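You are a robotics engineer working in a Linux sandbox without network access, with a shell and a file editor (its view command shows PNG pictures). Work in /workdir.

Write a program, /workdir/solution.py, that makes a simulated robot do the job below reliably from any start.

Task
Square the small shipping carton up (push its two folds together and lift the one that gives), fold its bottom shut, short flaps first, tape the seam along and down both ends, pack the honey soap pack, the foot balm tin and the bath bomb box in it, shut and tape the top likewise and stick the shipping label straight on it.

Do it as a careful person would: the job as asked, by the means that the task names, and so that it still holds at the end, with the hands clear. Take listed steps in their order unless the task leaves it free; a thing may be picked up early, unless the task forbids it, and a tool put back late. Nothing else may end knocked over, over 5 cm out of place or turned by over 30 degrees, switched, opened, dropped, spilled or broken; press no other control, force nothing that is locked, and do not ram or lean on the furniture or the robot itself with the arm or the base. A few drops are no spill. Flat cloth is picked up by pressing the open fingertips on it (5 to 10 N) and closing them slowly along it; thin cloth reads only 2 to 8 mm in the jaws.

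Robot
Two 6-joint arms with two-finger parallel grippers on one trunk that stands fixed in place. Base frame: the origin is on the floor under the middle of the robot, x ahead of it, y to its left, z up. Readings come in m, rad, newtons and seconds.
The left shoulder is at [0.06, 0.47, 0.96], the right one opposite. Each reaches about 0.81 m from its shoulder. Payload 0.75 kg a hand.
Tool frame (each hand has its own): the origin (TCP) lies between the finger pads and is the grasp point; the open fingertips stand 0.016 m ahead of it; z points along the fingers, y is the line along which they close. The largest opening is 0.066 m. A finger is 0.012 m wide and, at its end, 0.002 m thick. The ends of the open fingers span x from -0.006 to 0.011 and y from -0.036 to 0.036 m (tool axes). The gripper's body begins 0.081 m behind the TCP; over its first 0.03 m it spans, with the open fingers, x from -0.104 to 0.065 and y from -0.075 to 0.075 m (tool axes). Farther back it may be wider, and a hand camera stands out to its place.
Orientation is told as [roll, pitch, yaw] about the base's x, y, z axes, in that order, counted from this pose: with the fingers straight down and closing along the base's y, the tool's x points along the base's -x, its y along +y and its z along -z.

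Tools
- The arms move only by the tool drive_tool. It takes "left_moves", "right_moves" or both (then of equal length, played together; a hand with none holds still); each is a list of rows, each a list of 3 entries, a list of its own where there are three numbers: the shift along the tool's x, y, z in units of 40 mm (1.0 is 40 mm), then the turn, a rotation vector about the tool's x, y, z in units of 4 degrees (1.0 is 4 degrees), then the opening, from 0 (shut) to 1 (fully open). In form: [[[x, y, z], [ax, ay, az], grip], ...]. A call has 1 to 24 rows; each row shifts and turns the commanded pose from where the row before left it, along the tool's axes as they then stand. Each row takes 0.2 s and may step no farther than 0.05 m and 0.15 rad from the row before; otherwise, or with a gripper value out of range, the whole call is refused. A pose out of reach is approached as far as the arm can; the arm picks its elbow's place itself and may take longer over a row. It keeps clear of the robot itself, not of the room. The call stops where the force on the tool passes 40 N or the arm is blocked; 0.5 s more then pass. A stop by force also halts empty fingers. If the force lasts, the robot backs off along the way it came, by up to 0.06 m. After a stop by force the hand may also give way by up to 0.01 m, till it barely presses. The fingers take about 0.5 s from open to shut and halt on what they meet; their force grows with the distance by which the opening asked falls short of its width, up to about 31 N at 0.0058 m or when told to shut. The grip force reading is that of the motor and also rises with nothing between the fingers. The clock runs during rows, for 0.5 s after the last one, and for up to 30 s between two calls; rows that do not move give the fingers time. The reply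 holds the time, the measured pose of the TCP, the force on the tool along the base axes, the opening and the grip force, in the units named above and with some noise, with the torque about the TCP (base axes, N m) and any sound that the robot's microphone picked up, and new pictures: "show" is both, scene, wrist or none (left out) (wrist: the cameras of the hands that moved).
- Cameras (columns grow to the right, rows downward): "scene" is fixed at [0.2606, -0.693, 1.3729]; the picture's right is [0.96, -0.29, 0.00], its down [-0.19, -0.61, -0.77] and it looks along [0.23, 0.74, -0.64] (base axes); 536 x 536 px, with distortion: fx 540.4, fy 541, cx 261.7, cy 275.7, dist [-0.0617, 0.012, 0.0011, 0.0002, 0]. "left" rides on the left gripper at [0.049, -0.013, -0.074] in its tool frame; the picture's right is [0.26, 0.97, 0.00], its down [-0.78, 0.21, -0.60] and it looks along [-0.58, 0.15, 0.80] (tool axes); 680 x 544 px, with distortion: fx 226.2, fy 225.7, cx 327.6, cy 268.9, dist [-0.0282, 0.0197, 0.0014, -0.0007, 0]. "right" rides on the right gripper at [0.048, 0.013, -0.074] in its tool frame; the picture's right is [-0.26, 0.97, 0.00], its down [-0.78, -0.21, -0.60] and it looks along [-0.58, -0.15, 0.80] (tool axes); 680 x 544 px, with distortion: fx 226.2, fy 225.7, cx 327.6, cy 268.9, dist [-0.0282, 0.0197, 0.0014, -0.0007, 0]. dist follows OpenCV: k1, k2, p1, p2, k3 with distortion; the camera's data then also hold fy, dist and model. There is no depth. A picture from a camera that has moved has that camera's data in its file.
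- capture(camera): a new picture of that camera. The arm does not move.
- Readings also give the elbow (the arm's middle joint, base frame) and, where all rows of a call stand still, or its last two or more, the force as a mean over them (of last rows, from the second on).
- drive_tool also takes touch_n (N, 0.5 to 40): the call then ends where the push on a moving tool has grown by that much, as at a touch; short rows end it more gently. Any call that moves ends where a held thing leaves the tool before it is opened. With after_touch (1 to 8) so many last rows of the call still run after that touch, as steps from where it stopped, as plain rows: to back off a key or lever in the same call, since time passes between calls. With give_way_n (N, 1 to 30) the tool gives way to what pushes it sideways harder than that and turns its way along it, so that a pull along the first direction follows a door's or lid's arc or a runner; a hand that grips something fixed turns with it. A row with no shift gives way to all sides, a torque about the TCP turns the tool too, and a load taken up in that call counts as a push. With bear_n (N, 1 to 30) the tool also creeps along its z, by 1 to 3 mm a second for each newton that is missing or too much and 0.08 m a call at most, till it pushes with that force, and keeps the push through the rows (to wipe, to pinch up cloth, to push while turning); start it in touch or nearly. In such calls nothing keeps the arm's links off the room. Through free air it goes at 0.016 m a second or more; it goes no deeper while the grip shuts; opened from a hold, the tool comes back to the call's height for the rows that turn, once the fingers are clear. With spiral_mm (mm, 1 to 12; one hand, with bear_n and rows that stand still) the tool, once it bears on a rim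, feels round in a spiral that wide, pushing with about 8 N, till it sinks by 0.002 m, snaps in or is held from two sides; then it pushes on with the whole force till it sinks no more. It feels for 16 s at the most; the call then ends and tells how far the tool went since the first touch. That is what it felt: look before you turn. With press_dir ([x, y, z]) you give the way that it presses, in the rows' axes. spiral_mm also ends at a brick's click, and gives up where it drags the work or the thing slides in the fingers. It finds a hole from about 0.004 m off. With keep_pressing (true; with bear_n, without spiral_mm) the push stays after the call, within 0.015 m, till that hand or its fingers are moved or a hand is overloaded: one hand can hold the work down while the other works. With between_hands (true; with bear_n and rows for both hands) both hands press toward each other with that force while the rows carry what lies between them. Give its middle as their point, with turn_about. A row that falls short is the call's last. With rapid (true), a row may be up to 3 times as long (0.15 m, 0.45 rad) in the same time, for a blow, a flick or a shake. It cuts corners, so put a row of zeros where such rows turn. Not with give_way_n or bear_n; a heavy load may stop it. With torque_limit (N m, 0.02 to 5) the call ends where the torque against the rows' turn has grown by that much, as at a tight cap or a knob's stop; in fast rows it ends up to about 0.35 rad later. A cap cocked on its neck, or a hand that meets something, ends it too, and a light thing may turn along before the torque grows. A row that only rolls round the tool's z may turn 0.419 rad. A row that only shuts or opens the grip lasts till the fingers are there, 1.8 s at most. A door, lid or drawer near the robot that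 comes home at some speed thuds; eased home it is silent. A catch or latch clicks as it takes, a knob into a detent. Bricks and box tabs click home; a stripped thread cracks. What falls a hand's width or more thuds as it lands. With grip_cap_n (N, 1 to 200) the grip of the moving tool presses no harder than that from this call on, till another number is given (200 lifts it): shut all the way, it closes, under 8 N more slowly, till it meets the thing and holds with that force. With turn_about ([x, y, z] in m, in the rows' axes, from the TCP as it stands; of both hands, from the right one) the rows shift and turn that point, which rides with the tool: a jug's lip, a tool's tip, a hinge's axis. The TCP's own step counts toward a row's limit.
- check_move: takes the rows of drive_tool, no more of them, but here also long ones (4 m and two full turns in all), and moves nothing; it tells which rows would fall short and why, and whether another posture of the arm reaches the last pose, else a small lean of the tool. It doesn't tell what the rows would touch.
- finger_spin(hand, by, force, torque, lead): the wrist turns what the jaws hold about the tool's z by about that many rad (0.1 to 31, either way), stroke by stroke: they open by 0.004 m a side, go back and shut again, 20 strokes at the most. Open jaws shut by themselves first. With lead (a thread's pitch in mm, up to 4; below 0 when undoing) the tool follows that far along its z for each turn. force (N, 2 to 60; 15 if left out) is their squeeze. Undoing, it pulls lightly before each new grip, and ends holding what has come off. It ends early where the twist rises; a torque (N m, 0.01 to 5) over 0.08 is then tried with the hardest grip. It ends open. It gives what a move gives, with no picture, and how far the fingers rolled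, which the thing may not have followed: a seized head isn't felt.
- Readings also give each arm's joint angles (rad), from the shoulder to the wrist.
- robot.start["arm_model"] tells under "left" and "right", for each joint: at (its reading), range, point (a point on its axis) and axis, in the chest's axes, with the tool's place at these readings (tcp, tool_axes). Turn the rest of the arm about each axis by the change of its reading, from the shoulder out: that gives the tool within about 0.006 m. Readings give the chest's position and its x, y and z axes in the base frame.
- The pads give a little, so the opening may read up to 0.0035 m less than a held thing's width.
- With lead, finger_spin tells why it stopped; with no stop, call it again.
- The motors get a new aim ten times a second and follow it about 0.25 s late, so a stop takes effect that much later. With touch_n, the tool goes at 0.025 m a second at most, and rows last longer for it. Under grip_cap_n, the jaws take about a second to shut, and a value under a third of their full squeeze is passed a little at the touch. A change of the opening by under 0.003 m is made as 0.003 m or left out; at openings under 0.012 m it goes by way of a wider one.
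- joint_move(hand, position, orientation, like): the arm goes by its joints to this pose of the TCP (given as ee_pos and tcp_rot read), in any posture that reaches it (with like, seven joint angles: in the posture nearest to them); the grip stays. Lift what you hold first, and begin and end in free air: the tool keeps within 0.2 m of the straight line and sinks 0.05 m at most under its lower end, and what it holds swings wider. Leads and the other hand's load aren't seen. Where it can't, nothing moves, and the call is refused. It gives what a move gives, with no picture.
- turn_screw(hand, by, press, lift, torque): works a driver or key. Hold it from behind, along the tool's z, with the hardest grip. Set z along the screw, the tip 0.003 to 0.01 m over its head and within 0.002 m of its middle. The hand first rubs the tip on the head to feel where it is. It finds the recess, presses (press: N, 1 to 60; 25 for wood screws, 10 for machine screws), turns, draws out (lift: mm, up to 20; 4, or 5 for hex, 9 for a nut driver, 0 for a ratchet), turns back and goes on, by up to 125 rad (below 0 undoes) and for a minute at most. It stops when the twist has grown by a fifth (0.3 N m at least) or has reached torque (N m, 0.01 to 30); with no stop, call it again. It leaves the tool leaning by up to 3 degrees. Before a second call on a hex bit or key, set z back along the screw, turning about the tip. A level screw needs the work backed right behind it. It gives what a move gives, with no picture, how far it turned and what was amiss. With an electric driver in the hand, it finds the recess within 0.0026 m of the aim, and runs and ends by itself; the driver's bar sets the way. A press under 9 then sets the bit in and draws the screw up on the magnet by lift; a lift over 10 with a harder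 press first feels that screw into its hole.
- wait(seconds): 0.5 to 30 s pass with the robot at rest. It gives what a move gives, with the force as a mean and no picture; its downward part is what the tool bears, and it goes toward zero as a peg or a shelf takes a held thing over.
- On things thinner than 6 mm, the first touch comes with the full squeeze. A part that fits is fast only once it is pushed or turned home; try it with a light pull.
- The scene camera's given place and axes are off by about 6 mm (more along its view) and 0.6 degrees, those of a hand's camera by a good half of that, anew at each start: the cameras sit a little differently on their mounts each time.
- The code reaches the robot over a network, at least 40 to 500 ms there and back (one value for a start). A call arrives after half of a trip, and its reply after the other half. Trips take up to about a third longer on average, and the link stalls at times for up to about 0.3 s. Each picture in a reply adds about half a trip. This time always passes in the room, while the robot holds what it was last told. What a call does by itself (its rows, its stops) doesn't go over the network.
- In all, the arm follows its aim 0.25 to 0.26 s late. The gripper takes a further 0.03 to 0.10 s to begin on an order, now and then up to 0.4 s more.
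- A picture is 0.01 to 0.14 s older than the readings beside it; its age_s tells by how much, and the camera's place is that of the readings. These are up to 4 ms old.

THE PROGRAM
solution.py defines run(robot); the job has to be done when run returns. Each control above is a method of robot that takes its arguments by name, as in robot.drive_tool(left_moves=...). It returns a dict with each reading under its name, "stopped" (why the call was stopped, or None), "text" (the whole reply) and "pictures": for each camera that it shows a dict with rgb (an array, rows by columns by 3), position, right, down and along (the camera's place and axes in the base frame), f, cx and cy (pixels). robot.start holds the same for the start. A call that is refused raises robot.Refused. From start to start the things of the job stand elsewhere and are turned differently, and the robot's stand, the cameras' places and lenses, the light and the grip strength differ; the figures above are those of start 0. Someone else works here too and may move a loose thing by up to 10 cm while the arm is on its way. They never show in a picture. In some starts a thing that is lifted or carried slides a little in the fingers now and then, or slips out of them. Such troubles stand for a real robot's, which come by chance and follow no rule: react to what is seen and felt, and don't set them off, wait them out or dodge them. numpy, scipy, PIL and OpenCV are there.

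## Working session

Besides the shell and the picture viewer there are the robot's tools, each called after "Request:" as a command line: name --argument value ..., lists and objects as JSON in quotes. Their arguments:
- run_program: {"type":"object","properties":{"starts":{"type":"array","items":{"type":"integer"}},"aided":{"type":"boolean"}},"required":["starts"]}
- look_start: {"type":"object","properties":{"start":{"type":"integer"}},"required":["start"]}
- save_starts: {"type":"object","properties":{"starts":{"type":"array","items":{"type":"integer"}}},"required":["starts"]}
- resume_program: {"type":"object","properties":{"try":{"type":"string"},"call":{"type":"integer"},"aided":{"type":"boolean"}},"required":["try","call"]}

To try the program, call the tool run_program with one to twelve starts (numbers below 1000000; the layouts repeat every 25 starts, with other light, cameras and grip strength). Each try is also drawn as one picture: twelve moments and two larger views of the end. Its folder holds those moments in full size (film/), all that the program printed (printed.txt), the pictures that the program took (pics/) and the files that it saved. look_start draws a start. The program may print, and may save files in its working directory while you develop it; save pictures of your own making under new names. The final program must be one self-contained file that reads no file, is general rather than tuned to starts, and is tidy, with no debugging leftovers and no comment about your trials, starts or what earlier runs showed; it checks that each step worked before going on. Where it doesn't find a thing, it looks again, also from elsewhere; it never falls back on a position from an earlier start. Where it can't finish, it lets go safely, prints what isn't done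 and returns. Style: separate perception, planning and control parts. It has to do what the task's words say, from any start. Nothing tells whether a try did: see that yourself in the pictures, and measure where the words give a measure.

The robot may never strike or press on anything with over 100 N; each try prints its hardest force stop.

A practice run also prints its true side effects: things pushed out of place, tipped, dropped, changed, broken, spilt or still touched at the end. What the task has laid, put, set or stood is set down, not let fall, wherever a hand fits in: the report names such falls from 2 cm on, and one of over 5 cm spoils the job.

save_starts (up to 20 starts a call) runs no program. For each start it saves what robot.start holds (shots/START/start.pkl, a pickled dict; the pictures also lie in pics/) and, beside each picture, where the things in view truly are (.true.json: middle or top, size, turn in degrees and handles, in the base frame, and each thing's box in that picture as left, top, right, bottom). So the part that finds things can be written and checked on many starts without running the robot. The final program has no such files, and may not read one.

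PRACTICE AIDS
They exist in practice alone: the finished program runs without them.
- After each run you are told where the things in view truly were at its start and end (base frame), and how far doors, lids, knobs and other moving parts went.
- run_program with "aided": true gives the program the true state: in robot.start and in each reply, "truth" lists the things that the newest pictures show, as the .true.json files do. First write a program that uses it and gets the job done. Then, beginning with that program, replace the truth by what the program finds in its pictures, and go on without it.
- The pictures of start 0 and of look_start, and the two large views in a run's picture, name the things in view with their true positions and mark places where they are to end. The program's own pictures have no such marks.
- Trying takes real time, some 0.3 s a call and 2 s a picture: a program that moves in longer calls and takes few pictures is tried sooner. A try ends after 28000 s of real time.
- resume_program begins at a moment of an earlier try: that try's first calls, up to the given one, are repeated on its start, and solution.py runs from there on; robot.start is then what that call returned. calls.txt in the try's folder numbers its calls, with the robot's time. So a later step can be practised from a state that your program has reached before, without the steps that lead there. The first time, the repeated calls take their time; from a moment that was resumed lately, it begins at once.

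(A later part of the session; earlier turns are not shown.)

```bash
cd /workdir; cat src/c_see.py
```

```text
from b_things import *

# ======================================================================
# Perception: things and cameras fitted to outlines in the pictures
# ======================================================================

# Hue of each material as (log R/G, log G/B), counted from that of the table top.
HUES = {"table": (0.0, 0.0), "card": (0.34, 0.2), "yellow": (0.36, 0.88), "purple": (0.36, -0.53),
        "grey": (0.14, -0.09), "blue": (-0.27, -0.5), "tape": (0.62, 0.6), "floor": (0.24, 0.0),
        "green": (-0.2, 0.11)}
MATERIALS = [*HUES, "white"]

# How far a thing may be from where it is expected: shift (m), turn and a carton's angles (rad).
ON_TABLE = np.array([0.1, 0.1, 0.0003, 0.1 * DEG, 0.1 * DEG, 40 * DEG])
IN_JAWS = np.array([0.003, 0.001, 0.003, 0.05 * DEG, 5 * DEG, 0.05 * DEG])
PIXEL_NOISE = 2.0
SURE = 0.6
CERTAIN = 0.75


def sample(image, pixels):
    """A mask or a picture of bytes, read between its pixels on a scale from 0 to 1."""
    image = image * np.uint8(255) if image.dtype == bool else image
    return cv2.remap(image, pixels[..., 0].astype(np.float32), pixels[..., 1].astype(np.float32),
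                     cv2.INTER_LINEAR, borderMode=cv2.BORDER_REPLICATE) / 255


def disc(radius):
    return cv2.getStructuringElement(cv2.MORPH_ELLIPSE, (2 * radius + 1, 2 * radius + 1))


def opened(mask, radius):
    return cv2.morphologyEx(mask.astype(np.uint8), cv2.MORPH_OPEN, disc(radius)) > 0


def hidden_by(blocks, eye, points):
    """Whether any of the blocks stands between an eye and each of the points."""
    inverse = np.linalg.inv((blocks[:, (4, 2, 1)] - blocks[:, :1]) / 2)
    start = np.einsum("bi,bij->bj", eye - blocks.mean(1), inverse)
    run = np.einsum("pi,bij->pbj", points - eye, inverse) + 1e-12
    enters, leaves = np.sort([(-1 - start) / run, (1 - start) / run], 0)
    enters, leaves = enters.max(2), leaves.min(2)
    return ((enters < np.minimum(leaves, 0.97)) & (enters > 0)).any(1)


class View:
    """A picture with its camera and the material of each pixel; q are the joint readings of its arm."""

    def __init__(self, camera, picture, q=None, table_hue=None):
        self.camera, self.q = camera, q
        u, _, v = np.linalg.svd(np.array([picture["right"], picture["down"], picture["along"]]).T)
        self.position, self.R = self.told = np.array(picture["position"], float), u @ v
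        self.focal = np.array([picture["f"], picture.get("fy", picture["f"])])
        self.middle = np.array([picture["cx"], picture["cy"]])
        self.lens = np.array(picture.get("dist", np.zeros(5)), float)
        logs = np.log(cv2.GaussianBlur(np.asarray(picture["rgb"], np.float32), (0, 0), 0.8) + 4)
        hue, light = logs[..., :2] - logs[..., 1:], logs.mean(2)
        green = (hue[..., 0] < -0.01) & (hue[..., 1] > hue[..., 0] + 0.16) & (light > np.log(55))
        plain = green.sum() > 500
        self.table_hue = np.median(hue[green], 0) if table_hue is None and plain else table_hue
        self.grey = np.round(np.exp(light) - 4).astype(np.uint8)
        hue = hue - (0 if self.table_hue is None else self.table_hue)
        light = light - (np.median(light[green]) if plain else np.log(120))
        nearest = np.argmin([2 * (hue[..., 0] - a) ** 2 + (hue[..., 1] - b) ** 2 for a, b in HUES.values()], 0)
        pale = np.isin(nearest, [MATERIALS.index("grey"), MATERIALS.index("floor")])
        self.dark = (light < -0.55) & (pale | (light < -1.2))
        self.material = np.where(pale & (light > 0.05), MATERIALS.index("white"), nearest).astype(np.uint8)
        self.hue = np.clip(np.round(100 * hue), -127, 127).astype(np.int8)
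        self.bodies, self.known = {}, {}

    def mask(self, *colours):
        return np.any([self.material == MATERIALS.index(colour) for colour in colours], 0) & ~self.dark

    def body(self, colours):
        """How much each pixel belongs to a thing of these colours."""
        if colours not in self.bodies:
            mask = self.mask(*colours).astype(np.uint8)
            if "white" in colours:
                mask = cv2.morphologyEx(mask, cv2.MORPH_CLOSE, disc(3))
            elif len(colours) == 1:
                full = np.array(HUES[colours[0]])
                mask |= cv2.dilate(mask, disc(3)) & (self.hue @ full > 45 * full @ full)
            self.bodies[colours] = cv2.GaussianBlur(255 * mask, (0, 0), 0.8)
        return self.bodies[colours]

    def project(self, points):
        local = (points - self.position) @ self.R
        depth = np.maximum(local[..., 2], 0.01)
        x, y = local[..., 0] / depth, local[..., 1] / depth
        k1, k2, p1, p2, k3 = self.lens
        r2 = np.minimum(x * x + y * y, 4.0)
        gain = 1 + r2 * (k1 + r2 * (k2 + r2 * k3))
        bent = np.stack([x * gain + 2 * p1 * x * y + p2 * (r2 + 2 * x * x),
                         y * gain + 2 * p2 * x * y + p1 * (r2 + 2 * y * y)], -1)
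        return bent * self.focal + self.middle

    def on_level(self, pixel, height):
        flat = cv2.undistortPoints(((pixel - self.middle) / self.focal).reshape(1, 1, 2), np.eye(3), self.lens)
        ray = self.R @ np.append(flat, 1)
        return self.position + ray * (height - self.position[2]) / min(ray[2], -1e-3)

    def inside(self, pixels, margin=3):
        return ((pixels > margin) & (pixels < np.array(self.dark.shape[::-1]) - 1 - margin)).all(-1)

    def shadow_of(self, blocks):
        """The pixels that blocks cover."""
        cover = np.zeros(self.dark.shape, np.uint8)
        steps = np.linspace(0, 1, 4)[:, None, None, None]
        points = (blocks[:, BLOCK_EDGES[:, 0]] * (1 - steps) + blocks[:, BLOCK_EDGES[:, 1]] * steps).swapaxes(0, 1)
        ahead = (points - self.position) @ self.R[:, 2] > 0.01
        for pixels, front in zip(np.round(np.clip(self.project(points), -2000, 2000) * 16).astype(np.int32), ahead):
            if front.sum() > 2:
                cv2.fillConvexPoly(cover, cv2.convexHull(pixels[front]), 1, shift=4)
        return cover > 0


class Outline:
    """Points on the outline of a thing in one view, but for those that other known things hide."""

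    def __init__(self, view, thing, blocks, spacing=0.008):
        self.view, self.colours = view, thing.colours
        first, last = blocks[:, BLOCK_EDGES[:, 0]], blocks[:, BLOCK_EDGES[:, 1]]
        counts = (np.linalg.norm(last - first, axis=-1) / spacing).astype(int)
        planes = np.cross(first - view.position, last - view.position)
        sides = np.einsum("bej,bcj->bec", planes, blocks - view.position)
        which, edge = np.nonzero(((sides.min(2) > -1e-10) | (sides.max(2) < 1e-10)) & (counts > 0))
        n = counts[which, edge]
        self.share = ((np.arange(n.sum()) - np.repeat(n.cumsum() - n, n) + 0.5) / np.repeat(n, n))[:, None]
        self.which, self.ends = np.repeat(which, n), BLOCK_EDGES[np.repeat(edge, n)]
        points = self.points(blocks)
        self.pixels = view.project(points)
        along = view.project(points + 0.002 * np.repeat((last - first)[which, edge], n, 0)) - self.pixels
        away = np.repeat((-planes * np.sign(sides.sum(2))[..., None])[which, edge], n, 0)
        outward = view.project(points + 0.001 * away / (np.linalg.norm(away, axis=1, keepdims=True) + 1e-12))
        self.normal = along[:, ::-1] * (1, -1) / (np.linalg.norm(along, axis=1, keepdims=True) + 1e-12)
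        self.normal *= np.sign(((outward - self.pixels) * self.normal).sum(1))[:, None]
        others = np.concatenate([NOTHING] + [space for name, space in view.known.items() if name != thing.name])
        self.keep(view.inside(self.pixels) & ((points - view.position) @ view.R[:, 2] > 0.02)
                  & ~hidden_by(others, view.position, points))
        if len(self.pixels):
            self.keep(sample(view.shadow_of(blocks), self.beside([2.0, 4.5])).max(1) < 0.5)

    def points(self, blocks):
        first, last = (blocks[..., self.which, end, :] for end in self.ends.T)
        return first * (1 - self.share) + last * self.share

    def beside(self, offsets):
        return self.pixels[:, None] + np.asarray(offsets)[:, None] * self.normal[:, None]

    def keep(self, chosen):
        for name in ("share", "which", "ends", "pixels", "normal"):
            setattr(self, name, getattr(self, name)[chosen])

    def match(self, reach):
        """Move the points to the nearest edge of a body of the thing's colours, and drop those without one."""
        if not len(self.pixels):
            return
        offsets = np.arange(-reach - 4, reach + 5)
        pixels = self.beside(offsets)
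        blind = np.maximum(sample(self.view.dark, pixels) * (self.colours != LABEL.colours), ~self.view.inside(pixels, 1))
        windows = np.lib.stride_tricks.sliding_window_view(sample(self.view.body(self.colours), pixels), 9, 1)
        contrast = windows @ np.array([0, 1, 1, 0.5, 0, -0.5, -1, -1, 0]) / 2.5
        contrast *= np.lib.stride_tricks.sliding_window_view(blind, 9, 1)[..., 6:].min(2) < 0.5
        index = np.arange(len(pixels))
        best = (contrast * (1 - 0.5 * np.abs(offsets[4:-4]) / (reach + 1))).argmax(1)
        self.pixels = self.pixels + (offsets[4:-4][best] + windows[index, best][:, 2:7].sum(1) - 2.5)[:, None] * self.normal
        self.keep(contrast[index, best] > 0.55)

    def miss(self, points):
        return ((self.view.project(points) - self.pixels) * self.normal).sum(-1)


class Rig:
    """How the joints, shoulders and cameras truly stand against what the robot tells of them."""

    JOINTS = np.array([1.5, 0.4, 0.4, 3.0, 2.0, 3.0]) * DEG
    BASE = np.array([0.006, 0.006, 0.004, 0.4 * DEG, 0.4 * DEG, 0.01 * DEG])
    MOUNT = np.array([0.004] * 3 + [0.35 * DEG] * 3)
    SPREAD = np.concatenate([JOINTS, BASE, MOUNT, JOINTS, BASE, MOUNT, 2 * MOUNT])

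    def __init__(self):
        self.errors = np.zeros(len(self.SPREAD))

    def linkage(self, hand):
        return Linkage(hand, self.errors[18 * HANDS.index(hand):][:12])

    def place(self, view):
        """Put the view's camera where it truly was, and note how each error shifts and turns it."""
        position, R = view.told
        view.shifts, view.turns = np.zeros((2, len(self.errors), 3))
        k = 36
        if view.camera in HANDS:
            k = 18 * HANDS.index(view.camera) + 12
            read = Linkage(view.camera).forward(view.q)
            points, lines, true_p, true_R = self.linkage(view.camera).chain(view.q)
            position, R = true_p + true_R @ read.R.T @ (position - read.p), true_R @ read.R.T @ R
            view.shifts[k - 12:k - 6], view.turns[k - 12:k - 6] = np.cross(lines, position - points), lines
            view.shifts[k - 6:k - 3] = view.turns[k - 3:k] = np.eye(3)
            view.shifts[k - 3:k] = np.cross(np.eye(3), position - points[0])
        view.position, view.R = position + R @ self.errors[k:k + 3], R @ turn(self.errors[k + 3:k + 6])
        view.shifts[k:k + 3] = view.turns[k + 3:k + 6] = R.T
        return view


def refine(things, spreads, views, reaches, rig=None):
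    """Things moved onto their outlines; with a rig, that is corrected along with them."""
    starts = np.cumsum([0] + [len(spread) for spread in spreads])
    firmness = np.concatenate(list(spreads) + ([rig.SPREAD] if rig else [])) ** -2.0
    total = np.concatenate([np.zeros(starts[-1])] + ([rig.errors] if rig else []))
    for reach in reaches:
        slopes, misses = [np.zeros((0, len(total)))], [np.zeros(0)]
        for thing, first, last in zip(things, starts, starts[1:]):
            blocks = thing.blocks()
            changes = np.array([thing.moved(step).blocks() - blocks for step in 1e-4 * np.eye(last - first)]) / 1e-4
            for view in views:
                outline = Outline(view, thing, blocks)
                outline.match(reach)
                points = outline.points(blocks)
                misses.append(outline.miss(points))
                rise = (outline.miss(points + 1e-4 * np.eye(3)[:, None]) - misses[-1]).T / 1e-4
                slopes.append(np.zeros((len(points), len(total))))
                slopes[-1][:, first:last] = (outline.points(changes) * rise).sum(2).T
                if rig:
                    slopes[-1][:, starts[-1]:] = -rise @ view.shifts.T - np.cross(points - view.position, rise) @ view.turns.T
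        slopes, misses, step = np.concatenate(slopes), np.concatenate(misses), np.zeros(len(total))
        noise = max(PIXEL_NOISE, reach / 2)
        for _ in range(5):
            weighted = slopes.T / (1 + ((misses + slopes @ step) / (0.3 * reach)) ** 2) / noise ** 2
            step = -np.linalg.solve(weighted @ slopes + np.diag(firmness), weighted @ misses + firmness * total)
        total += step
        things = [thing.moved(step[first:last]) for thing, first, last in zip(things, starts, starts[1:])]
        if rig:
            rig.errors = total[starts[-1]:].copy()
            for view in views:
                rig.place(view)
    return things


def agreement(thing, views):
    """The share of the thing's visible outline that the pictures bear out."""
    blocks, found, wanted = thing.blocks(), 0, 0
    for view in views:
        outline = Outline(view, thing, blocks)
        if len(outline.pixels):
            if thing.colours != LABEL.colours:
                outline.keep(sample(view.dark, outline.beside([-3.0, 0.0, 3.0])).max(1) < 0.5)
            wanted += len(outline.pixels)
            outline.match(3)
            found += (np.abs(outline.miss(outline.points(blocks))) < 2.5).sum()
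    return found / (wanted + 5)


def sightings(thing, views):
    """Places over the table where a patch of the thing's colours has about the thing's size."""
    places = []
    for view in views:
        _, _, stats, centres = cv2.connectedComponentsWithStats(opened(view.body(thing.colours) > 127, 2).astype(np.uint8))
        for area, centre in zip(stats[1:, 4], centres[1:]):
            place = view.on_level(centre, thing.blocks()[..., 2].mean())
            if area > 60 and 0.15 < place[0] < 0.85 and abs(place[1]) < 0.8:
                ratio = area / max(1, view.shadow_of(thing.centred(place).blocks()).sum())
                if 0.3 < ratio < 2.5:
                    places.append((abs(np.log(ratio)), place))
    distinct = []
    for _, place in sorted(places, key=lambda one: one[0] - sum(np.linalg.norm(one[1] - p) < 0.03 for _, p in places)):
        if all(np.linalg.norm(place - other) > 0.03 for other in distinct):
            distinct.append(place)
    return distinct[:6]


def overlap(thing, views):
    """How much of the thing falls on its colours in the pictures."""
    blocks = thing.blocks()
    points = (0.75 * blocks + 0.25 * blocks.mean(1, keepdims=True)).reshape(1, -1, 3)
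    return sum(sample(view.body(thing.colours), pixels)[view.inside(pixels)].sum()
               for view in views for pixels in [view.project(points)])


def best_fit(guesses, spread, views):
    """The guess that fits the pictures best, refined, and its agreement with them."""
    guesses = sorted(guesses, key=lambda guess: -overlap(guess, views))[:8]
    rough = [refine([guess], [spread], views, (24, 14, 8))[0] for guess in guesses]
    if not rough:
        return None, 0.0
    if len(rough) > 1:
        rough.sort(key=lambda thing: -agreement(thing, views))
    thing = refine(rough[:1], [spread], views, (10, 6, 4, 3))[0]
    return thing, agreement(thing, views)


def guesses_for(thing, views):
    """The thing, resting as it does, at each of its sightings and turned every way."""
    if thing.colours == GUN.colours:
        roll, _ = best_fit(guesses_for(ROLL.at(thing.p), views), ON_TABLE, views)
        return [thing.at(roll.p - R @ ROLL_IN_GUN, R) for R in map(about_z, np.arange(0, 360, 10) * DEG) if roll]
    middle = thing.blocks().mean((0, 1)) - thing.middle
    return [thing.centred(place - Q @ middle, Q @ thing.R) for place in sightings(thing, views)
            for Q in [about_z(a * DEG) for a in range(-thing.symmetry // 2, thing.symmetry // 2 or 1, 15)]]


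def spread_of(thing):
    """How far a thing may be from where it is expected. A flap that is shut or bears the carton stays as it is."""
    if not isinstance(thing, Carton):
        return ON_TABLE
    flaps = np.where(thing.angles[1:] > 80, 1.0, [10.0] * 4 + [2.0] * 4) if thing.R[2, 2] > 0.9 else np.ones(8)
    return np.concatenate([ON_TABLE, np.append(1.5 if thing.angles[1:].max() > 80 else 10.0, flaps) * DEG])


def search(thing, views):
    """The thing wherever on the table the pictures show it, or None."""
    found, share = best_fit(guesses_for(thing, views), spread_of(thing), views)
    return found if share > SURE else None


def locate(guesses, views):
    """A thing in the state that fits the pictures best, at its expected place or else elsewhere; or None."""
    found, share = max((best_fit([guess], spread_of(guess), views) for guess in guesses), key=lambda fit: fit[1])
    if share > CERTAIN:
        return found
    found, share = max([(found, share)] + [best_fit(guesses_for(guess, views), spread_of(guess), views) for guess in guesses],
                       key=lambda fit: fit[1])
    return found if share > SURE else None


def confirm(thing, views):
    """The thing corrected by pictures from close by, or None if it is no longer there."""
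    found = refine([thing], [spread_of(thing) / 25], views, (14, 9, 5, 3))[0]
    return found if agreement(found, views) > SURE and np.linalg.norm(found.middle - thing.middle) < 0.012 else None


def short_flap_angle(carton, side, views):
    """The angle at which a folded short flap's edge shows as a step from its lit face to the dim inside."""
    hinge, along, _ = carton.hinge(side)
    angles = np.arange(30, 116, 2)
    outward, face = np.array([carton.flap_axes(side, a) for a in angles]).swapaxes(0, 1)[:, :, None]
    edge = hinge + np.linspace(-0.055, 0.055, 12)[:, None] * along + FLAP * outward + CARD / 2 * face
    contrast = np.zeros(len(angles))
    for view in views:
        pixels = view.project(edge)
        normal = (view.project(edge + 0.002 * along) - pixels)[..., ::-1] * (1, -1)
        normal *= 2 * np.sign((normal * (view.project(edge + 0.002 * outward) - pixels)).sum(-1, keepdims=True))
        inner, outer = pixels - normal, pixels + normal
        seen = (view.inside(pixels) & (sample(view.body(carton.colours), inner) > 0.5)
                & (sample(view.dark & (view.material != MATERIALS.index("card")), outer) < 0.5))
        step = np.log((sample(view.grey, inner) + 0.015) / (sample(view.grey, outer) + 0.015))
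        contrast += (np.clip(step, -0.1, 0.3) * seen).mean(1)
    return angles[contrast.argmax()] if contrast.max() > 0.35 else carton.flap(side)


def gun_in_view(gun, hand, views):
    """The gun in the tool axes of the hand that holds it, as the pictures show it to have swung between the jaws."""
    hanging = Thing(gun.name, gun.colours, gun.blocks())
    hanging.step_axes = hand.R
    guesses = [hanging.at(hand.p, hand.R @ about_y(a * DEG)) for a in range(-28, 29, 7)]
    found = max((refine([guess], [IN_JAWS], views, (14, 10, 7, 5, 3))[0] for guess in guesses),
                key=lambda one: agreement(one, views))
    if agreement(found, views) < 0.25:
        raise Failed("the tape gun does not hang from the hand as it should")
    return gun.carried(ORIGIN, found).carried(hand, ORIGIN)


def shows_inside(carton, good, views):
    """Whether a hand's camera sees the colours of one of the goods within the carton."""
    return any((view.mask(*good.colours) & view.shadow_of(carton.inside()[None])).sum() > 80
               for view in views if view.camera in HANDS and view.position[2] > carton.top)


def bare_share(carton, points, normal, views):
    """The share of these points on a face of the carton that are seen, but nowhere seen to bear tape."""
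    seen, taped = np.zeros((2, len(points)), bool)
    for view in views:
        pixels, rays = view.project(points), view.position - points
        others = np.concatenate([space for name, space in view.known.items() if name != carton.name])
        open_to_view = (view.inside(pixels) & (rays @ view.R[:, 2] < 0) & (rays @ normal > 0.3 * np.linalg.norm(rays, axis=1))
                        & ~hidden_by(others, view.position, points) & (sample(view.dark, pixels[None])[0] < 0.5))
        seen |= open_to_view
        taped |= open_to_view & (sample(view.mask("tape"), pixels[None])[0] > 0.5)
    return (seen & ~taped).mean()


def untaped(carton, views):
    """The greatest share that is seen to be bare, of the seam's two lips and of the tape's place on each end wall."""
    seam, end = carton.R[:, 0], LENGTH / 2 + CARD
    top = [seam_point(carton, along, across) for along in np.linspace(-0.1, 0.1, 21) for across in (-0.006, 0.006)]
    walls = [([seam_point(carton, side * end, 0, -down) for down in np.linspace(0.012, 0.032, 6)], side * seam) for side in (1, -1)]
    return max(bare_share(carton, np.array(points), normal, views) for points, normal in [(top, Z)] + walls)


def seen_on_table(views, cells, colour):
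    """For each view and each place of the table's plane, whether it is seen in that colour."""
    seen = []
    for view in views:
        pixels = view.project(cells)
        ahead = view.inside(pixels) & ((cells - view.position) @ view.R[:, 2] > 0.05)
        seen.append(ahead & (sample(view.mask(colour), pixels) > 0.9))
    return np.array(seen)


def largest_patch(mask):
    _, labels, stats, _ = cv2.connectedComponentsWithStats(opened(mask, 1).astype(np.uint8))
    if len(stats) < 2:
        raise Failed("the table is not in sight")
    return labels == 1 + stats[1:, 4].argmax()


def map_table(views, carton):
    """The table's outline as half planes, and the leaflet that stands at its back. The flat carton may part it in two."""
    cells = np.stack(np.meshgrid(np.arange(0.1, 1.0, 0.01), np.arange(-1.0, 0.8, 0.01), [TABLE]), -1)[:, :, 0]
    table = seen_on_table(views, cells, "table")
    outward = np.array([((view.position[0] > cells[..., 0]) | (cells[..., 0] > 0.38))
                        & ((view.position[1] < cells[..., 1]) | (cells[..., 1] < 0.2)) for view in views])
    top = (table & outward).any(0) & (table.sum(0) > 1)
    top = opened(top, 1) & largest_patch(top | (np.linalg.norm(cells - carton.middle, axis=-1) < 0.22))
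    edges = ConvexHull(cells[top][:, :2]).equations
    within = (cells[..., :2] @ edges[:, :2].T + edges[:, 2]).max(-1) < 0
    hidden = cells[largest_patch(within & (seen_on_table(views, cells, "white").sum(0) > 2 + 3 * table.sum(0)))]
    foot = hidden[hidden[:, 0] < hidden[:, 0].min() + 0.08]
    guess = LEAFLET.at([foot[:, 0].mean() + 0.03, foot[:, 1].mean(), TABLE])
    return edges, refine([guess], [ON_TABLE / (2, 2, 1, 1, 1, 4)], views, (24, 14, 8, 5))[0]


class World:
    """What is known of the cameras and arms, the table, and the things on it."""

    def __init__(self):
        self.rig, self.hues = Rig(), {}
        self.edges = self.leaflet = None
        self.things = {}

    def view(self, arms, camera, picture, q):
        view = View(camera, picture, q, self.hues.get(camera))
        self.hues[camera] = view.table_hue
        view.known = {thing.name: thing.blocks() for thing in self.things.values() if thing} | {"arms": arms}
        return self.rig.place(view)

    def survey(self, views):
        """Correct the rig by the things in sight and find them all; the names of those that are not found."""
        kinds = [Carton().lying(np.zeros(3), -90), SOAP.resting(), BOMB.resting(), LABEL.resting(LABEL_LEVEL)]
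        marks = [search(kind, [view for view in views if view.camera == "scene"]) or search(kind, views) for kind in kinds]
        marks = [mark for mark in marks if mark]
        marks = refine(marks, [spread_of(mark) for mark in marks], views, (30, 24, 18, 12, 8, 5, 3, 3), self.rig)
        self.things = {mark.name: mark for mark in marks if agreement(mark, views) > SURE}
        for kind in kinds + [TIN.resting(), GUN.resting()]:
            self.things[kind.name] = self.things.get(kind.name) or search(kind, views)
        missing = [name for name, thing in self.things.items() if thing is None]
        if not missing:
            self.edges, self.leaflet = map_table(views, self.carton)
            self.things["carton"] = self.carton.lying(self.carton.middle, wrap(self.carton.azimuth + 90, 180) - 90)
            self.take_label(self.things[LABEL.name])
        return missing

    def take_label(self, label):
        self.things[LABEL.name] = label = label.at(label.p, about_z(wrap(azimuth_of(label.R[:, 0]), 180) * DEG))
        self.things[FEEDER.name] = FEEDER.at(label.p, label.R)

    @property
    def carton(self):
        return self.things["carton"]

    def margin(self, points):
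        """How far points lie within the table's edges, at the least."""
        return -(points.reshape(-1, 3)[:, :2] @ self.edges[:, :2].T + self.edges[:, 2]).max()
```

```bash
cd /workdir; cat src/a_geo.py; cat dev/devjob.py; cat dev/lg.sh; cat dev/dry.py
```

```text
import contextlib
import copy
import itertools
import re

import cv2
import numpy as np
from scipy.spatial import ConvexHull
from scipy.spatial.transform import Rotation

# ======================================================================
# Geometry and arm kinematics
# ======================================================================

X, Y, Z = np.eye(3)
DEG = np.pi / 180
HANDS = ("left", "right")
OTHER = {"left": "right", "right": "left"}
SIDE = {"left": -1, "right": 1}
SHOULDER = {"left": np.array([0.06, 0.47, 0.96]), "right": np.array([0.06, -0.47, 0.96])}
JOINT_MIN = np.array([-3.054, -1.815, 0.035, -3.054, -1.832, -3.054])
JOINT_MAX = np.array([3.054, 1.221, 3.106, 3.054, 2.199, 3.054])
UPPER_ARM = np.array([0.0596, 0.0, 0.3])
FOREARM = 0.3
REACH = np.linalg.norm(UPPER_ARM) + FOREARM
HAND_LENGTH = 0.2
FINGERS_DOWN = np.diag([-1.0, 1.0, -1.0])
TIP = 0.016
OPEN = 0.066


class Failed(Exception):
    """A step of the job could not be done."""


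def unit(v):
    v = np.asarray(v, float)
    return v / np.linalg.norm(v)


def cross(a, b):
    return np.array([a[1] * b[2] - a[2] * b[1], a[2] * b[0] - a[0] * b[2], a[0] * b[1] - a[1] * b[0]])


def turn(vector):
    return cv2.Rodrigues(np.asarray(vector, float))[0]


def turn_vector(matrix):
    return Rotation.from_matrix(matrix).as_rotvec()


def about_y(a):
    c, s = np.cos(a), np.sin(a)
    return np.array([[c, 0, s], [0, 1.0, 0], [-s, 0, c]])


def about_z(a):
    c, s = np.cos(a), np.sin(a)
    return np.array([[c, -s, 0], [s, c, 0], [0, 0, 1.0]])


def heading(azimuth):
    return np.array([np.cos(azimuth * DEG), np.sin(azimuth * DEG), 0.0])


def azimuth_of(v):
    return np.arctan2(v[1], v[0]) / DEG


def wrap(angle, period=360.0):
    return (angle + period / 2) % period - period / 2


def axes(z, x):
    """Tool axes with the fingers along z and the hand camera toward x."""
    z = unit(z)
    x = unit(x - z * (x @ z))
    return np.stack([x, cross(z, x), z], 1)


def aim(azimuth, elevation, roll=0.0):
    """Tool axes pointing along an azimuth, so many degrees below the horizon."""
    return about_z(azimuth * DEG) @ about_y((90 + elevation) * DEG) @ about_z(roll * DEG)


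class Linkage:
    """An arm's kinematics; the errors are those of its joint zeros and of its shoulder's place and tilt."""

    def __init__(self, hand, errors=np.zeros(12)):
        self.side = SIDE[hand]
        self.zero, self.shoulder, self.tilt = errors[:6].copy(), SHOULDER[hand] + errors[6:9], turn(errors[9:12])

    def chain(self, q):
        """Points on the six joint axes, the axes, and the TCP's place and axes."""
        s, q = self.side, q + self.zero
        waist = self.tilt @ about_z(s * q[0])
        forearm = waist @ about_y(q[1] + q[2])
        rolled = forearm @ about_z(s * q[3])
        pitched = rolled @ about_y(q[4])
        elbow = self.shoulder + waist @ about_y(q[1]) @ UPPER_ARM
        wrist = elbow + FOREARM * forearm[:, 2]
        points = np.array([self.shoulder, self.shoulder, elbow, wrist, wrist, wrist])
        lines = np.array([s * waist[:, 2], waist[:, 1], waist[:, 1], s * forearm[:, 2], rolled[:, 1], s * pitched[:, 2]])
        return points, lines, wrist + HAND_LENGTH * pitched[:, 2], pitched @ about_z(s * q[5])

    def forward(self, q):
        return Pose(*self.chain(q)[2:])

    def slack(self, pose):
        """How much farther the arm could stretch than a pose needs."""
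        return REACH - np.linalg.norm(pose.p - HAND_LENGTH * pose.R[:, 2] - self.shoulder)

    def postures(self, pose):
        """The joint angles for a pose with the wrist bent either way, within their ranges or not."""
        s, w = self.side, (pose.p - HAND_LENGTH * pose.R[:, 2] - self.shoulder) @ self.tilt
        upper, offset = np.hypot(UPPER_ARM[0], UPPER_ARM[2]), np.arctan2(UPPER_ARM[0], UPPER_ARM[2])
        c = (w @ w - upper ** 2 - FOREARM ** 2) / (2 * upper * FOREARM)
        if abs(c) > 1:
            return []
        bend, waist = np.arccos(c), np.arctan2(w[1], w[0])
        shoulder = (np.arctan2(np.hypot(w[0], w[1]), w[2]) - offset
                    - np.arctan2(FOREARM * np.sin(bend), upper + FOREARM * c))
        M = (self.tilt @ about_z(waist) @ about_y(shoulder + bend + offset)).T @ pose.R
        return [np.array([s * waist, shoulder, bend + offset, s * np.arctan2(k * M[1, 2], k * M[0, 2]),
                          k * np.arctan2(np.hypot(M[0, 2], M[1, 2]), M[2, 2]),
                          s * np.arctan2(k * M[2, 1], -k * M[2, 0])]) - self.zero for k in (1, -1)]

    def nearest(self, pose, near):
        found = [q for q in self.postures(pose) if (q >= JOINT_MIN).all() and (q <= JOINT_MAX).all()]
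        return min(found, key=lambda q: np.abs(q - near).sum()) if found else None


class Pose:
    """An aim for one hand: TCP place and axes, opening (m) and the force it is to push with."""

    def __init__(self, p, R, width=None, push=(0, 0, 0)):
        self.p, self.R = np.array(p, float), np.array(R, float)
        self.width, self.push = width, np.array(push, float)

    def but(self, shift=(0, 0, 0), width=None, push=None):
        return Pose(self.p + shift, self.R, self.width if width is None else width,
                    self.push if push is None else push)

    def back(self, distance):
        return self.but(-distance * self.R[:, 2])

    def turned(self, centre, vector, shift=(0, 0, 0)):
        Q = turn(vector)
        return Pose(centre + shift + Q @ (self.p - centre), Q @ self.R, self.width, Q @ self.push)

    def carried(self, start, end):
        """The pose after something that it rides on has gone from one place and axes to another."""
        Q = end.R @ start.R.T
        return Pose(end.p + Q @ (self.p - start.p), Q @ self.R, self.width, Q @ self.push)

    def toward(self, other, f):
        R = self.R @ turn(turn_vector(self.R.T @ other.R) * f)
        width = self.width if other.width is None else self.width + (other.width - self.width) * f
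        return Pose(self.p + (other.p - self.p) * f, R, width, self.push + (other.push - self.push) * f)

    @property
    def tip(self):
        return self.p + TIP * self.R[:, 2]


ORIGIN = Pose(np.zeros(3), np.eye(3))


def tip_at(point, R, width=None, push=(0, 0, 0)):
    return Pose(point - TIP * R[:, 2], R, width, push)
"""the real Job with logging against the truth, checkpoints and a stop"""
import sys,os,glob,pickle,time,traceback,warnings; warnings.filterwarnings('ignore')
sys.path.insert(0,'/workdir/dev')
from tr import truth
import f_work,g_job,c_see,e_ctl
from g_job import *
_log=open('log.txt','a',buffering=1)
def log(*a): print(*a,file=_log)
def mm(v): return '['+' '.join('%.0f'%x for x in np.atleast_1d(v)*1e3)+']'
def ints(v): return '['+' '.join('%.0f'%x for x in np.atleast_1d(v))+']'
LIMIT=2400
TRACE=set()
class Spy:
    where=None
    def __init__(s,robot): s.robot=robot; s.start=robot.start; s.Refused=robot.Refused; s.n=0; s.time=robot.start['time']; s.truth={}; s.last=robot.start
    def __getattr__(s,name):
        def call(**k):
            try: r=getattr(s.robot,name)(**k); s.n+=1
            except s.Refused as e: log('      REFUSED',name,str(e)[:200]); raise
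            if 'time' in r: s.time=r['time']; s.last=r
            if s.time-s.start['time']>LIMIT: raise RuntimeError('dev time limit')
            if name=='capture': s.truth.update(truth(r.get('truth')))
            else: s.truth={}
            if r.get('heard'): log('      heard',r['heard'],'#%d'%s.n,s.where(r) if s.where else '')
            if 'out of reach' in r.get('text',''): log('      SHORT',re.findall('.*out of reach.*',r['text']))
            if r.get('stopped'): log('      STOP',r['stopped'][:90],'#%d'%s.n,*(f"{h}{mm(r[h+'_ee_pos'])} F{ints(r[h+'_ft_force'])}" for h in HANDS))
            return r
        return call
NAMES={'tape gun':'blue tape gun','label':'shipping label'}
def against(thing,T):
    if thing is None: return 'None'
    if thing.name!='carton':
        t=T.get(NAMES.get(thing.name,thing.name)); p=thing.p+(thing.R@[-.1415,.0505,0] if thing.name==GUN.name else 0)
        o=f'{thing.name[:9]} {mm(p)} {azimuth_of(thing.R[:,0]):.0f}'
        return o+(f" err{mm(p-t['centre'])} yaw {t['yaw']} tilt {t['tilt']}" if t else '')
    o=f'carton {mm(thing.middle)} az{thing.azimuth:.1f} {ints(thing.angles[:5])}'
    C=thing.blocks().mean(1); W=[np.array(t['centre']) for k,t in T.items() if k=='C' or k.endswith(' wall')]
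    if W:
        E=np.array([C[np.linalg.norm(C[:4]-w,axis=1).argmin()]-w for w in W]); o+=f' err{mm(E.mean(0))}~{np.linalg.norm(E-E.mean(0),axis=1).max()*1e3:.0f}'
        A={}
        for k,t in T.items():
            if k.endswith(' flap'):
                H=[thing.wall(i)[0]+s*HINGE_HEIGHT[i]*thing.R[:,2] for s in (1,-1) for i in range(4)]
                A[int(np.linalg.norm(np.array(H)-t['pivot'],axis=1).argmin())]=t['now']
        g=lambda r:' '.join('%.0f'%A[i] if i in A else '?' for i in r)
        o+=f" true fold {T.get('C left wall',{}).get('now','?')} [{g(range(4))}] [{g(range(4,8))}] yaw {T.get('C',{}).get('yaw','?')} tilt {T.get('C',{}).get('tilt','?')}"
    return o
class DevControl(Control):
    verbose=False
    def tell(s,tag,hands):
        o=f'    {tag} #{s.robot.n}'
        for h in hands:
            a=s.arm[h]; o+=f' {h[0].upper()}{mm(a.now.p)} lag{mm(a.lag)} a{np.linalg.norm(turn_vector(a.now.R.T@a.pose.R))/DEG:.1f} w{a.width*1e3:.1f} F{ints(a.force)}'
        log(o)
    def follow(s,step=0.02,angle=0.1,hold=0,**ways):
        f=sys._getframe(1)
        while f.f_code.co_name in ('follow','grip','pinch') : f=f.f_back
        name=f.f_code.co_name; e_ctl.ROWS_PER_CALL=2 if name+'/2' in TRACE else 24
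        if name in TRACE and all(isinstance(w,list) for w in ways.values()):
            for k,poses in enumerate(zip(*ways.values())):
                super().follow(step,angle,0,**dict(zip(ways,poses))); s.tell(f'  {name}.{k}',ways); s.job.peek()
            return
        super().follow(step,angle,hold,**ways)
        if name=='steer':
            if name in TRACE: s.tell('  steer '+' '.join(ints(s.arm[h].pose.push) for h in ways),ways); s.job.peek()
        elif name not in ('begin','settle','press'): s.tell(f'{name}:{f.f_lineno}',ways)
    def press(s,*a,**k):
        r=super().press(*a,**k); s.tell('press '+' '.join(mm(v) for v in r.values()),k); return r
class DevJob(Job):
    def __init__(s,robot):
        f_work.Control=DevControl; super().__init__(Spy(robot)); s.spy=s.control.robot
        s.control.job=s
        def where(r):
            if 'right' not in s.held: return ''
            g=s.held['right'].carried(ORIGIN,s.arm['right'].linkage.forward(np.delete(r['right_joint angles'],2)))
            return 'roller'+mm((g.p-seam_point(s.carton))@s.carton.R)
        s.spy.where=where
        def wrap_(mod,name):
            real=getattr(c_see,name)
            def call(*a):
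                t0=time.process_time(); r=real(*a); views=a[-1]
                shown=r.carried(ORIGIN,a[1]) if name=='gun_in_view' else r
                log(f'  {name} #{s.spy.n} t{s.spy.time:.0f}',against(shown,s.spy.truth),'' if r is None else f'agree {agreement(shown,views):.2f}',f'{time.process_time()-t0:.0f}s')
                if r is None: log('     expected',against(a[0][0] if name=='locate' else a[0],s.spy.truth))
                with open('looks.pkl','ab') as f: pickle.dump((name,s.spy.n,a[:-1],[(v.camera,v.q,v.call,v.table_hue,v.known) for v in views],s.world.rig.errors,dict(s.spy.truth),r),f)
                return r
            setattr(mod,name,call)
        wrap_(f_work,'locate'); wrap_(f_work,'confirm'); wrap_(g_job,'confirm'); wrap_(g_job,'gun_in_view')
        def tell(name):
            real=getattr(c_see,name)
            def call(*a): r=real(*a); log(f'  {name} {r:.2f}'); return r
            setattr(g_job,name,call)
        tell('short_flap_angle'); tell('untaped'); tell('shows_inside')
    def peek(s,camera='scene'):
        s.spy.capture(camera=camera); log('        ',against(s.carton,s.spy.truth).split(' err')[-1],*[against(t.carried(ORIGIN,s.arm[h].now),s.spy.truth) for h,t in s.held.items()])
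    def set_roller(s,leg):
        r=super().set_roller(leg); log('    roller in hand',mm(s.held['right'].p)); s.peek(); return r
    def look(s,*cameras):
        views=super().look(*cameras)
        for k,v in enumerate(views): v.call=s.spy.n-len(views)+1+k
        return views
    def survey(s):
        super().survey(); T=truth(s.spy.start.get('truth'))
        for t in s.world.things.values(): log('  ',against(t,T))
        log('   edge %.2f leaflet'%-s.world.margin(np.array([0.0,-0.1,0])),mm(s.world.leaflet.p),'offsets',(s.world.rig.errors[[*range(6),*range(18,24)]]/DEG).round(1),'seal',mm(s.folding_station.middle[:2]),round(s.folding_station.azimuth),'pack',mm(s.packing_station.middle[:2]),round(s.packing_station.azimuth))
    def ready(s,name,planning):
        k=super().ready(name,planning); log(f'  ready for {sys._getframe(1).f_code.co_name} #{s.spy.n} {k.hand} room {k.room*1e3:.0f}',(f'to {mm(k.places[-1].middle)} {azimuth_of(k.places[-1].R[:,0]):.0f}' if k.places else '')); s.save(s.k); return k
    def find(s,*g):
        r=super().find(*g); s.save(s.k); return r
    def save(s,k):
        state={n:v for n,v in vars(s).items() if n not in ('control','spy','views')}
        with open('state.pkl','ab') as f: pickle.dump((s.spy.n,s.spy.time,s.spy.last['right_ee_pos'],s.spy.last['left_ee_pos'],k,state),f)
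    def restore(s):
        st=s.spy.start
        for name in sorted(glob.glob('/workdir/runs/*/state.pkl'),reverse=True):
            hit=None
            with open(name,'rb') as f:
                while True:
                    try: n,t,r,l,k,state=pickle.load(f)
                    except Exception: break
                    if -0.06<st['time']-t<8 and np.allclose(r,st['right_ee_pos'],atol=1e-3) and np.allclose(l,st['left_ee_pos'],atol=1e-3): hit=n,k,state
            if hit:
                n,k,state=hit; vars(s).update(state); s.control.arm=s.arm; s.spy.n=n; gun=getattr(s.plan,'gun',None); s.plan=Planner(s.world); s.plan.gun=gun or s.plan.gun
                if 'gun_stroke' in state: s.world.things['feeder']=s.world.feeder; k+=(k>6)+(k>11)+(k>12); s.gun_home=s.world.things[GUN.name] if s.held else None; s.way_back['right']=s.gun_stroke and s.plan.fetching(s.world.things[GUN.name])
                log('restored',name,n,k); return k
        raise RuntimeError('no checkpoint')
def go(robot,stop=None,tries=2,job=DevJob,limit=2400,trace=()):
    global LIMIT; LIMIT=limit; TRACE.update(trace)
    j=job(robot); first=j.restore() if robot.start['time']>0 else 0; words=''
    try:
        for k,(words,step) in list(enumerate(j.steps()))[first:]:
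            j.k=k
            if k: j.save(k)
            if k==stop: break
            log(f'== {k} {words} #{j.spy.n} t{j.spy.time:.0f} cpu{time.process_time():.0f}')
            for attempt in range(tries):
                try:
                    if attempt: j.recover()
                    step(); break
                except (Failed,robot.Refused) as e:
                    if j.plan and "robot's body" in str(e): j.plan.wariness+=0.006
                    log('!! FAILED',e,' < '.join(f'{x.name}:{x.lineno}' for x in traceback.extract_tb(e.__traceback__)[:0:-1]),f'#{j.spy.n}')
            else: print('gave up at',words); break
        log(f'== end #{j.spy.n} t{j.spy.time:.0f} cpu{time.process_time():.0f}')
    except Exception: log(traceback.format_exc()); print('crash at',words)
#!/bin/sh
# lg.sh run [from] : log with the peek lines joined and shortened
sed -n "/${2:-restored\\|== 0}/,\$p" /workdir/runs/$1/log.txt | sed -e ':a;N;$!ba;s/\n         */ | /g' | sed -e 's/true fold//; s/ tilt 90//; s/fold_long_flaps/long/; s/fold_short_flaps/short/; s/^  *//; s/-0\b/0/g' | cut -c1-${3:-220}
"""kinematic dry run of the whole job with belief as perception"""
import sys; sys.path.insert(0,'/workdir/dev')
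from mock import *
from worlds import world
import f_work,g_job,traceback
from g_job import *
def f(c): return f'({c.middle[0]*100:.0f},{c.middle[1]*100:.0f}'+(f',{c.azimuth:.0f})' if c.name=='carton' else ')')
class Dry(Job):
    def look(s,*c): s.control.robot.pics+=len(c); return []
    def survey(s):
        s.rest(*HANDS); s.world=world(s.layout); s.plan=Planner(s.world); s.choose_stations()
    def check_grip(s,*a): pass
    def move_good(s,name,p): r=super().move_good(name,p); s.log.append(name[:2]+f(r)); return r
    def drag(s,k): super().drag(k); s.log.append('drag'+f(k.places[-1]))
    def lug(s,k): super().lug(k); s.log.append(('two' if k.partner else 'lug')+f(k.places[-1]))
    def clamp(s,k): super().clamp(k); s.log.append('clamp'+f(k.places[-1]))
f_work.locate=lambda g,v:g[0]; f_work.confirm=lambda t,v:t; g_job.gun_in_view=lambda g,h,v:g; g_job.untaped=lambda c,v:0; g_job.confirm=f_work.confirm; g_job.shows_inside=lambda *a:True
def one(n):
    m=Mock(n); j=Dry(m); m.control=j.control; j.layout=n; j.log=[]; t0=time.time()
    try:
        for words,step in j.steps():
            t1=time.time(); step(); j.log.append('|'+(f'{time.time()-t1:.0f}s' if time.time()-t1>15 else ''))
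        res='OK'
    except Exception as e:
        res=f'FAIL {words}: {e} '+'<'.join(f'{x.name}:{x.lineno}' for x in traceback.extract_tb(e.__traceback__)[:0:-1])+' carton'+f(j.carton)
    pickle.dump((j.world,j.arrangement,j.folding_station,j.packing_station),open(f'/tmp/w{n}.pkl','wb'))
    print(n,res,f'cpu {time.time()-t0:.0f} sim {m.t:.0f}','S'+f(j.folding_station),'P'+f(j.packing_station),'' if 'Q' in sys.argv else ' '.join(j.log),flush=True)
if __name__=='__main__':
    import multiprocessing as mp
    mp.Pool(2).map(one,[int(a) for a in sys.argv[1:] if a.isdigit()] or range(25),1)
```

```bash
cd /workdir; sh dev/lg.sh 084_start6 '== 2' 260 | tail -50
```

```text
drag:252 #273 R[491 -473 763] lag[0 3 0] a0.2 w0.0 F[-5 -1 10]
drag:253 #274 R[493 -471 815] lag[-2 -1 -3] a0.7 w0.0 F[1 1 -2]
locate #281 t366 carton [395 -301 746] az-93.0 [1 3 0 0 1] err[-2 1 -1]~1  2.0 [0 0 ? 0] [0 0 ? 0] yaw -93.0 tilt 0 agree 0.95 1s
confirm #289 t376 carton [395 -301 746] az-92.8 [1 3 0 0 1] err[-1 1 -1]~1  2.0 [0 0 ? 0] [0 0 ? 0] yaw -93.0 tilt 0 agree 0.96 0s
ready for bring #290 right room 12 to [391 -298 746] -90
drag:249 #291 R[508 -142 764] lag[1 0 1] a0.4 w0.0 F[-1 -1 1]
press [0 0 -3] #293 R[508 -142 762] lag[0 0 0] a0.3 w0.0 F[0 -1 10]
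drag:252 #294 R[496 -133 762] lag[0 0 0] a0.2 w0.0 F[4 1 6]
drag:253 #295 R[493 -128 813] lag[3 -5 -1] a0.4 w0.0 F[0 1 -1]
locate #304 t393 carton [386 -296 746] az-90.3 [1 3 0 0 1] err[-2 1 -1]~1  2.0 [0 0 ? 0] [0 0 ? 0] yaw -91.0 tilt 0 agree 0.97 1s
confirm #312 t402 carton [386 -296 746] az-90.2 [1 3 0 0 1] err[-2 1 -1]~1  2.0 [0 0 ? 0] [0 0 ? 0] yaw -91.0 tilt 0 agree 0.97 0s
ready for bring #313 right room 12 to [385 -255 746] -90
drag:249 #314 R[385 -296 768] lag[1 1 -3] a0.2 w0.0 F[-2 -2 12]
press [0 0 3] #316 R[386 -296 768] lag[0 1 0] a0.2 w0.0 F[1 0 8]
drag:252 #317 R[385 -256 768] lag[0 1 0] a0.3 w0.0 F[-2 -5 8]
drag:253 #318 R[383 -253 818] lag[2 -3 0] a0.5 w0.0 F[-1 0 -2]
locate #327 t419 carton [386 -254 746] az-89.3 [2 3 0 0 1] err[-2 2 -1]~0  2.0 [0 0 ? 0] [0 0 ? 0] yaw -90.0 tilt 0 agree 0.98 1s
confirm #337 t430 carton [386 -255 746] az-89.3 [1 3 0 0 1] err[-2 1 -1]~1  2.0 [0 0 0 0] [0 0 0 0] yaw -90.0 tilt 0 agree 0.96 0s
ready for square_up #341 right room 12 
open_out:41 #342 R[389 -464 759] lag[0 0 0] a0.5 w65.9 F[-2 1 1] L[382 -48 757] lag[2 -1 0] a0.7 w65.9 F[-3 4 3]
press [0 0 0] [0 0 -2] #344 L[383 -50 756] lag[1 1 1] a0.4 w65.9 F[-1 3 11] R[389 -466 757] lag[0 2 0] a0.2 w65.9 F[0 -1 10]
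open_out:44 #345 R[389 -467 757] lag[-1 3 1] a0.3 w65.9 F[0 0 -1]
open_out:45 #348 R[388 -467 808] lag[1 1 1] a0.3 w65.9 F[-2 1 0] L[380 -58 757] lag[4 3 0] a0.3 w65.9 F[2 0 8]
open_out:46 #349 L[381 -51 793] lag[3 2 -1] a0.6 w65.9 F[2 -3 -1] R[390 -468 849] lag[-1 2 0] a0.6 w65.9 F[0 0 -1]
locate #357 t460 carton [381 -247 768] az-89.4 [18 4 0 0 1] err[-2 1 -1]~1  19.1 [0 0 0 0] [0 0 ? 0] yaw -90.0 tilt 0 agree 0.96 2s
confirm #365 t468 carton [382 -248 768] az-89.6 [18 4 0 0 1] err[-1 0 0]~1  19.1 [0 0 0 0] [0 0 0 0] yaw -90.0 tilt 0 agree 0.84 0s
ready for square_up #371 right room 12 
bend:52 #372 R[383 -419 802] lag[0 0 1] a0.3 w65.9 F[1 0 0] L[382 -45 758] lag[-1 0 -1] a0.3 w65.9 F[-2 4 1]
press [0 0 0] #373 L[383 -46 757] lag[-2 1 0] a0.3 w65.9 F[0 2 6]
bend:56 #374 R[382 -351 867] lag[0 -2 -1] a0.4 w65.9 F[-1 -2 -1] L[378 -52 758] lag[3 2 0] a0.3 w65.9 F[-2 6 2]
bend:57 #375 R[381 -256 900] lag[0 -3 1] a0.5 w65.9 F[0 -3 9] L[381 -45 757] lag[0 0 -2] a0.9 w65.9 F[2 4 2]
press [0 0 -1] #377 R[381 -254 899] lag[0 -5 0] a0.5 w66.2 F[1 -2 17]
bend:59 #378 L[379 76 916] lag[1 0 -1] a0.3 w65.9 F[2 -1 -1]
bend:60 #380 R[381 -232 947] lag[0 0 2] a0.2 w65.9 F[0 1 -2]
locate #388 t508 carton [386 -181 818] az-90.3 [81 4 0 0 0] err[-1 1 0]~1  80.9 [0 0 0 0] [0 0 0 0] yaw -90.0 tilt 0 agree 0.90 2s
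== 3 stand it up #388 t508 cpu58
!! FAILED no free way for the arm route:76 < travel:47 < begin:134 < ready:152 < ready:107 < stand_up:72 #389
let_go:181 #391 L[319 452 1085] lag[0 0 0] a0.2 w65.9 F[2 -1 0]
free_hands:324 #392 L[314 451 1144] lag[0 0 0] a0.2 w65.9 F[-1 0 -1]
let_go:181 #393 R[298 -234 1004] lag[1 0 1] a0.2 w65.9 F[1 0 1]
free_hands:324 #394 R[288 -245 1058] lag[-1 -1 2] a0.3 w65.9 F[0 1 -2]
locate #402 t526 carton [386 -181 817] az-90.4 [81 4 0 0 0] err[-1 1 0]~1  80.9 [0 0 0 0] [0 0 0 0] yaw -90.0 tilt 0 agree 0.89 1s
!! FAILED no free way for the arm route:76 < travel:47 < begin:134 < ready:152 < ready:107 < stand_up:72 #403
let_go:181 #405 L[319 452 1085] lag[0 0 0] a0.4 w65.9 F[1 0 1]
free_hands:324 #406 L[314 450 1143] lag[0 1 1] a0.2 w65.9 F[-2 0 -1]
let_go:181 #407 R[298 -259 1002] lag[1 0 3] a0.6 w65.9 F[0 -1 1]
free_hands:324 #408 R[287 -269 1054] lag[-1 0 3] a0.3 w65.9 F[0 0 -1]
locate #416 t543 carton [386 -181 817] az-90.3 [81 4 0 0 -1] err[-1 1 0]~1  80.9 [0 0 0 0] [0 0 0 0] yaw -90.0 tilt 0 agree 0.90 1s
!! FAILED no free way for the arm route:76 < travel:47 < begin:134 < ready:152 < ready:107 < stand_up:72 #417
== end #417 t547 cpu64
```

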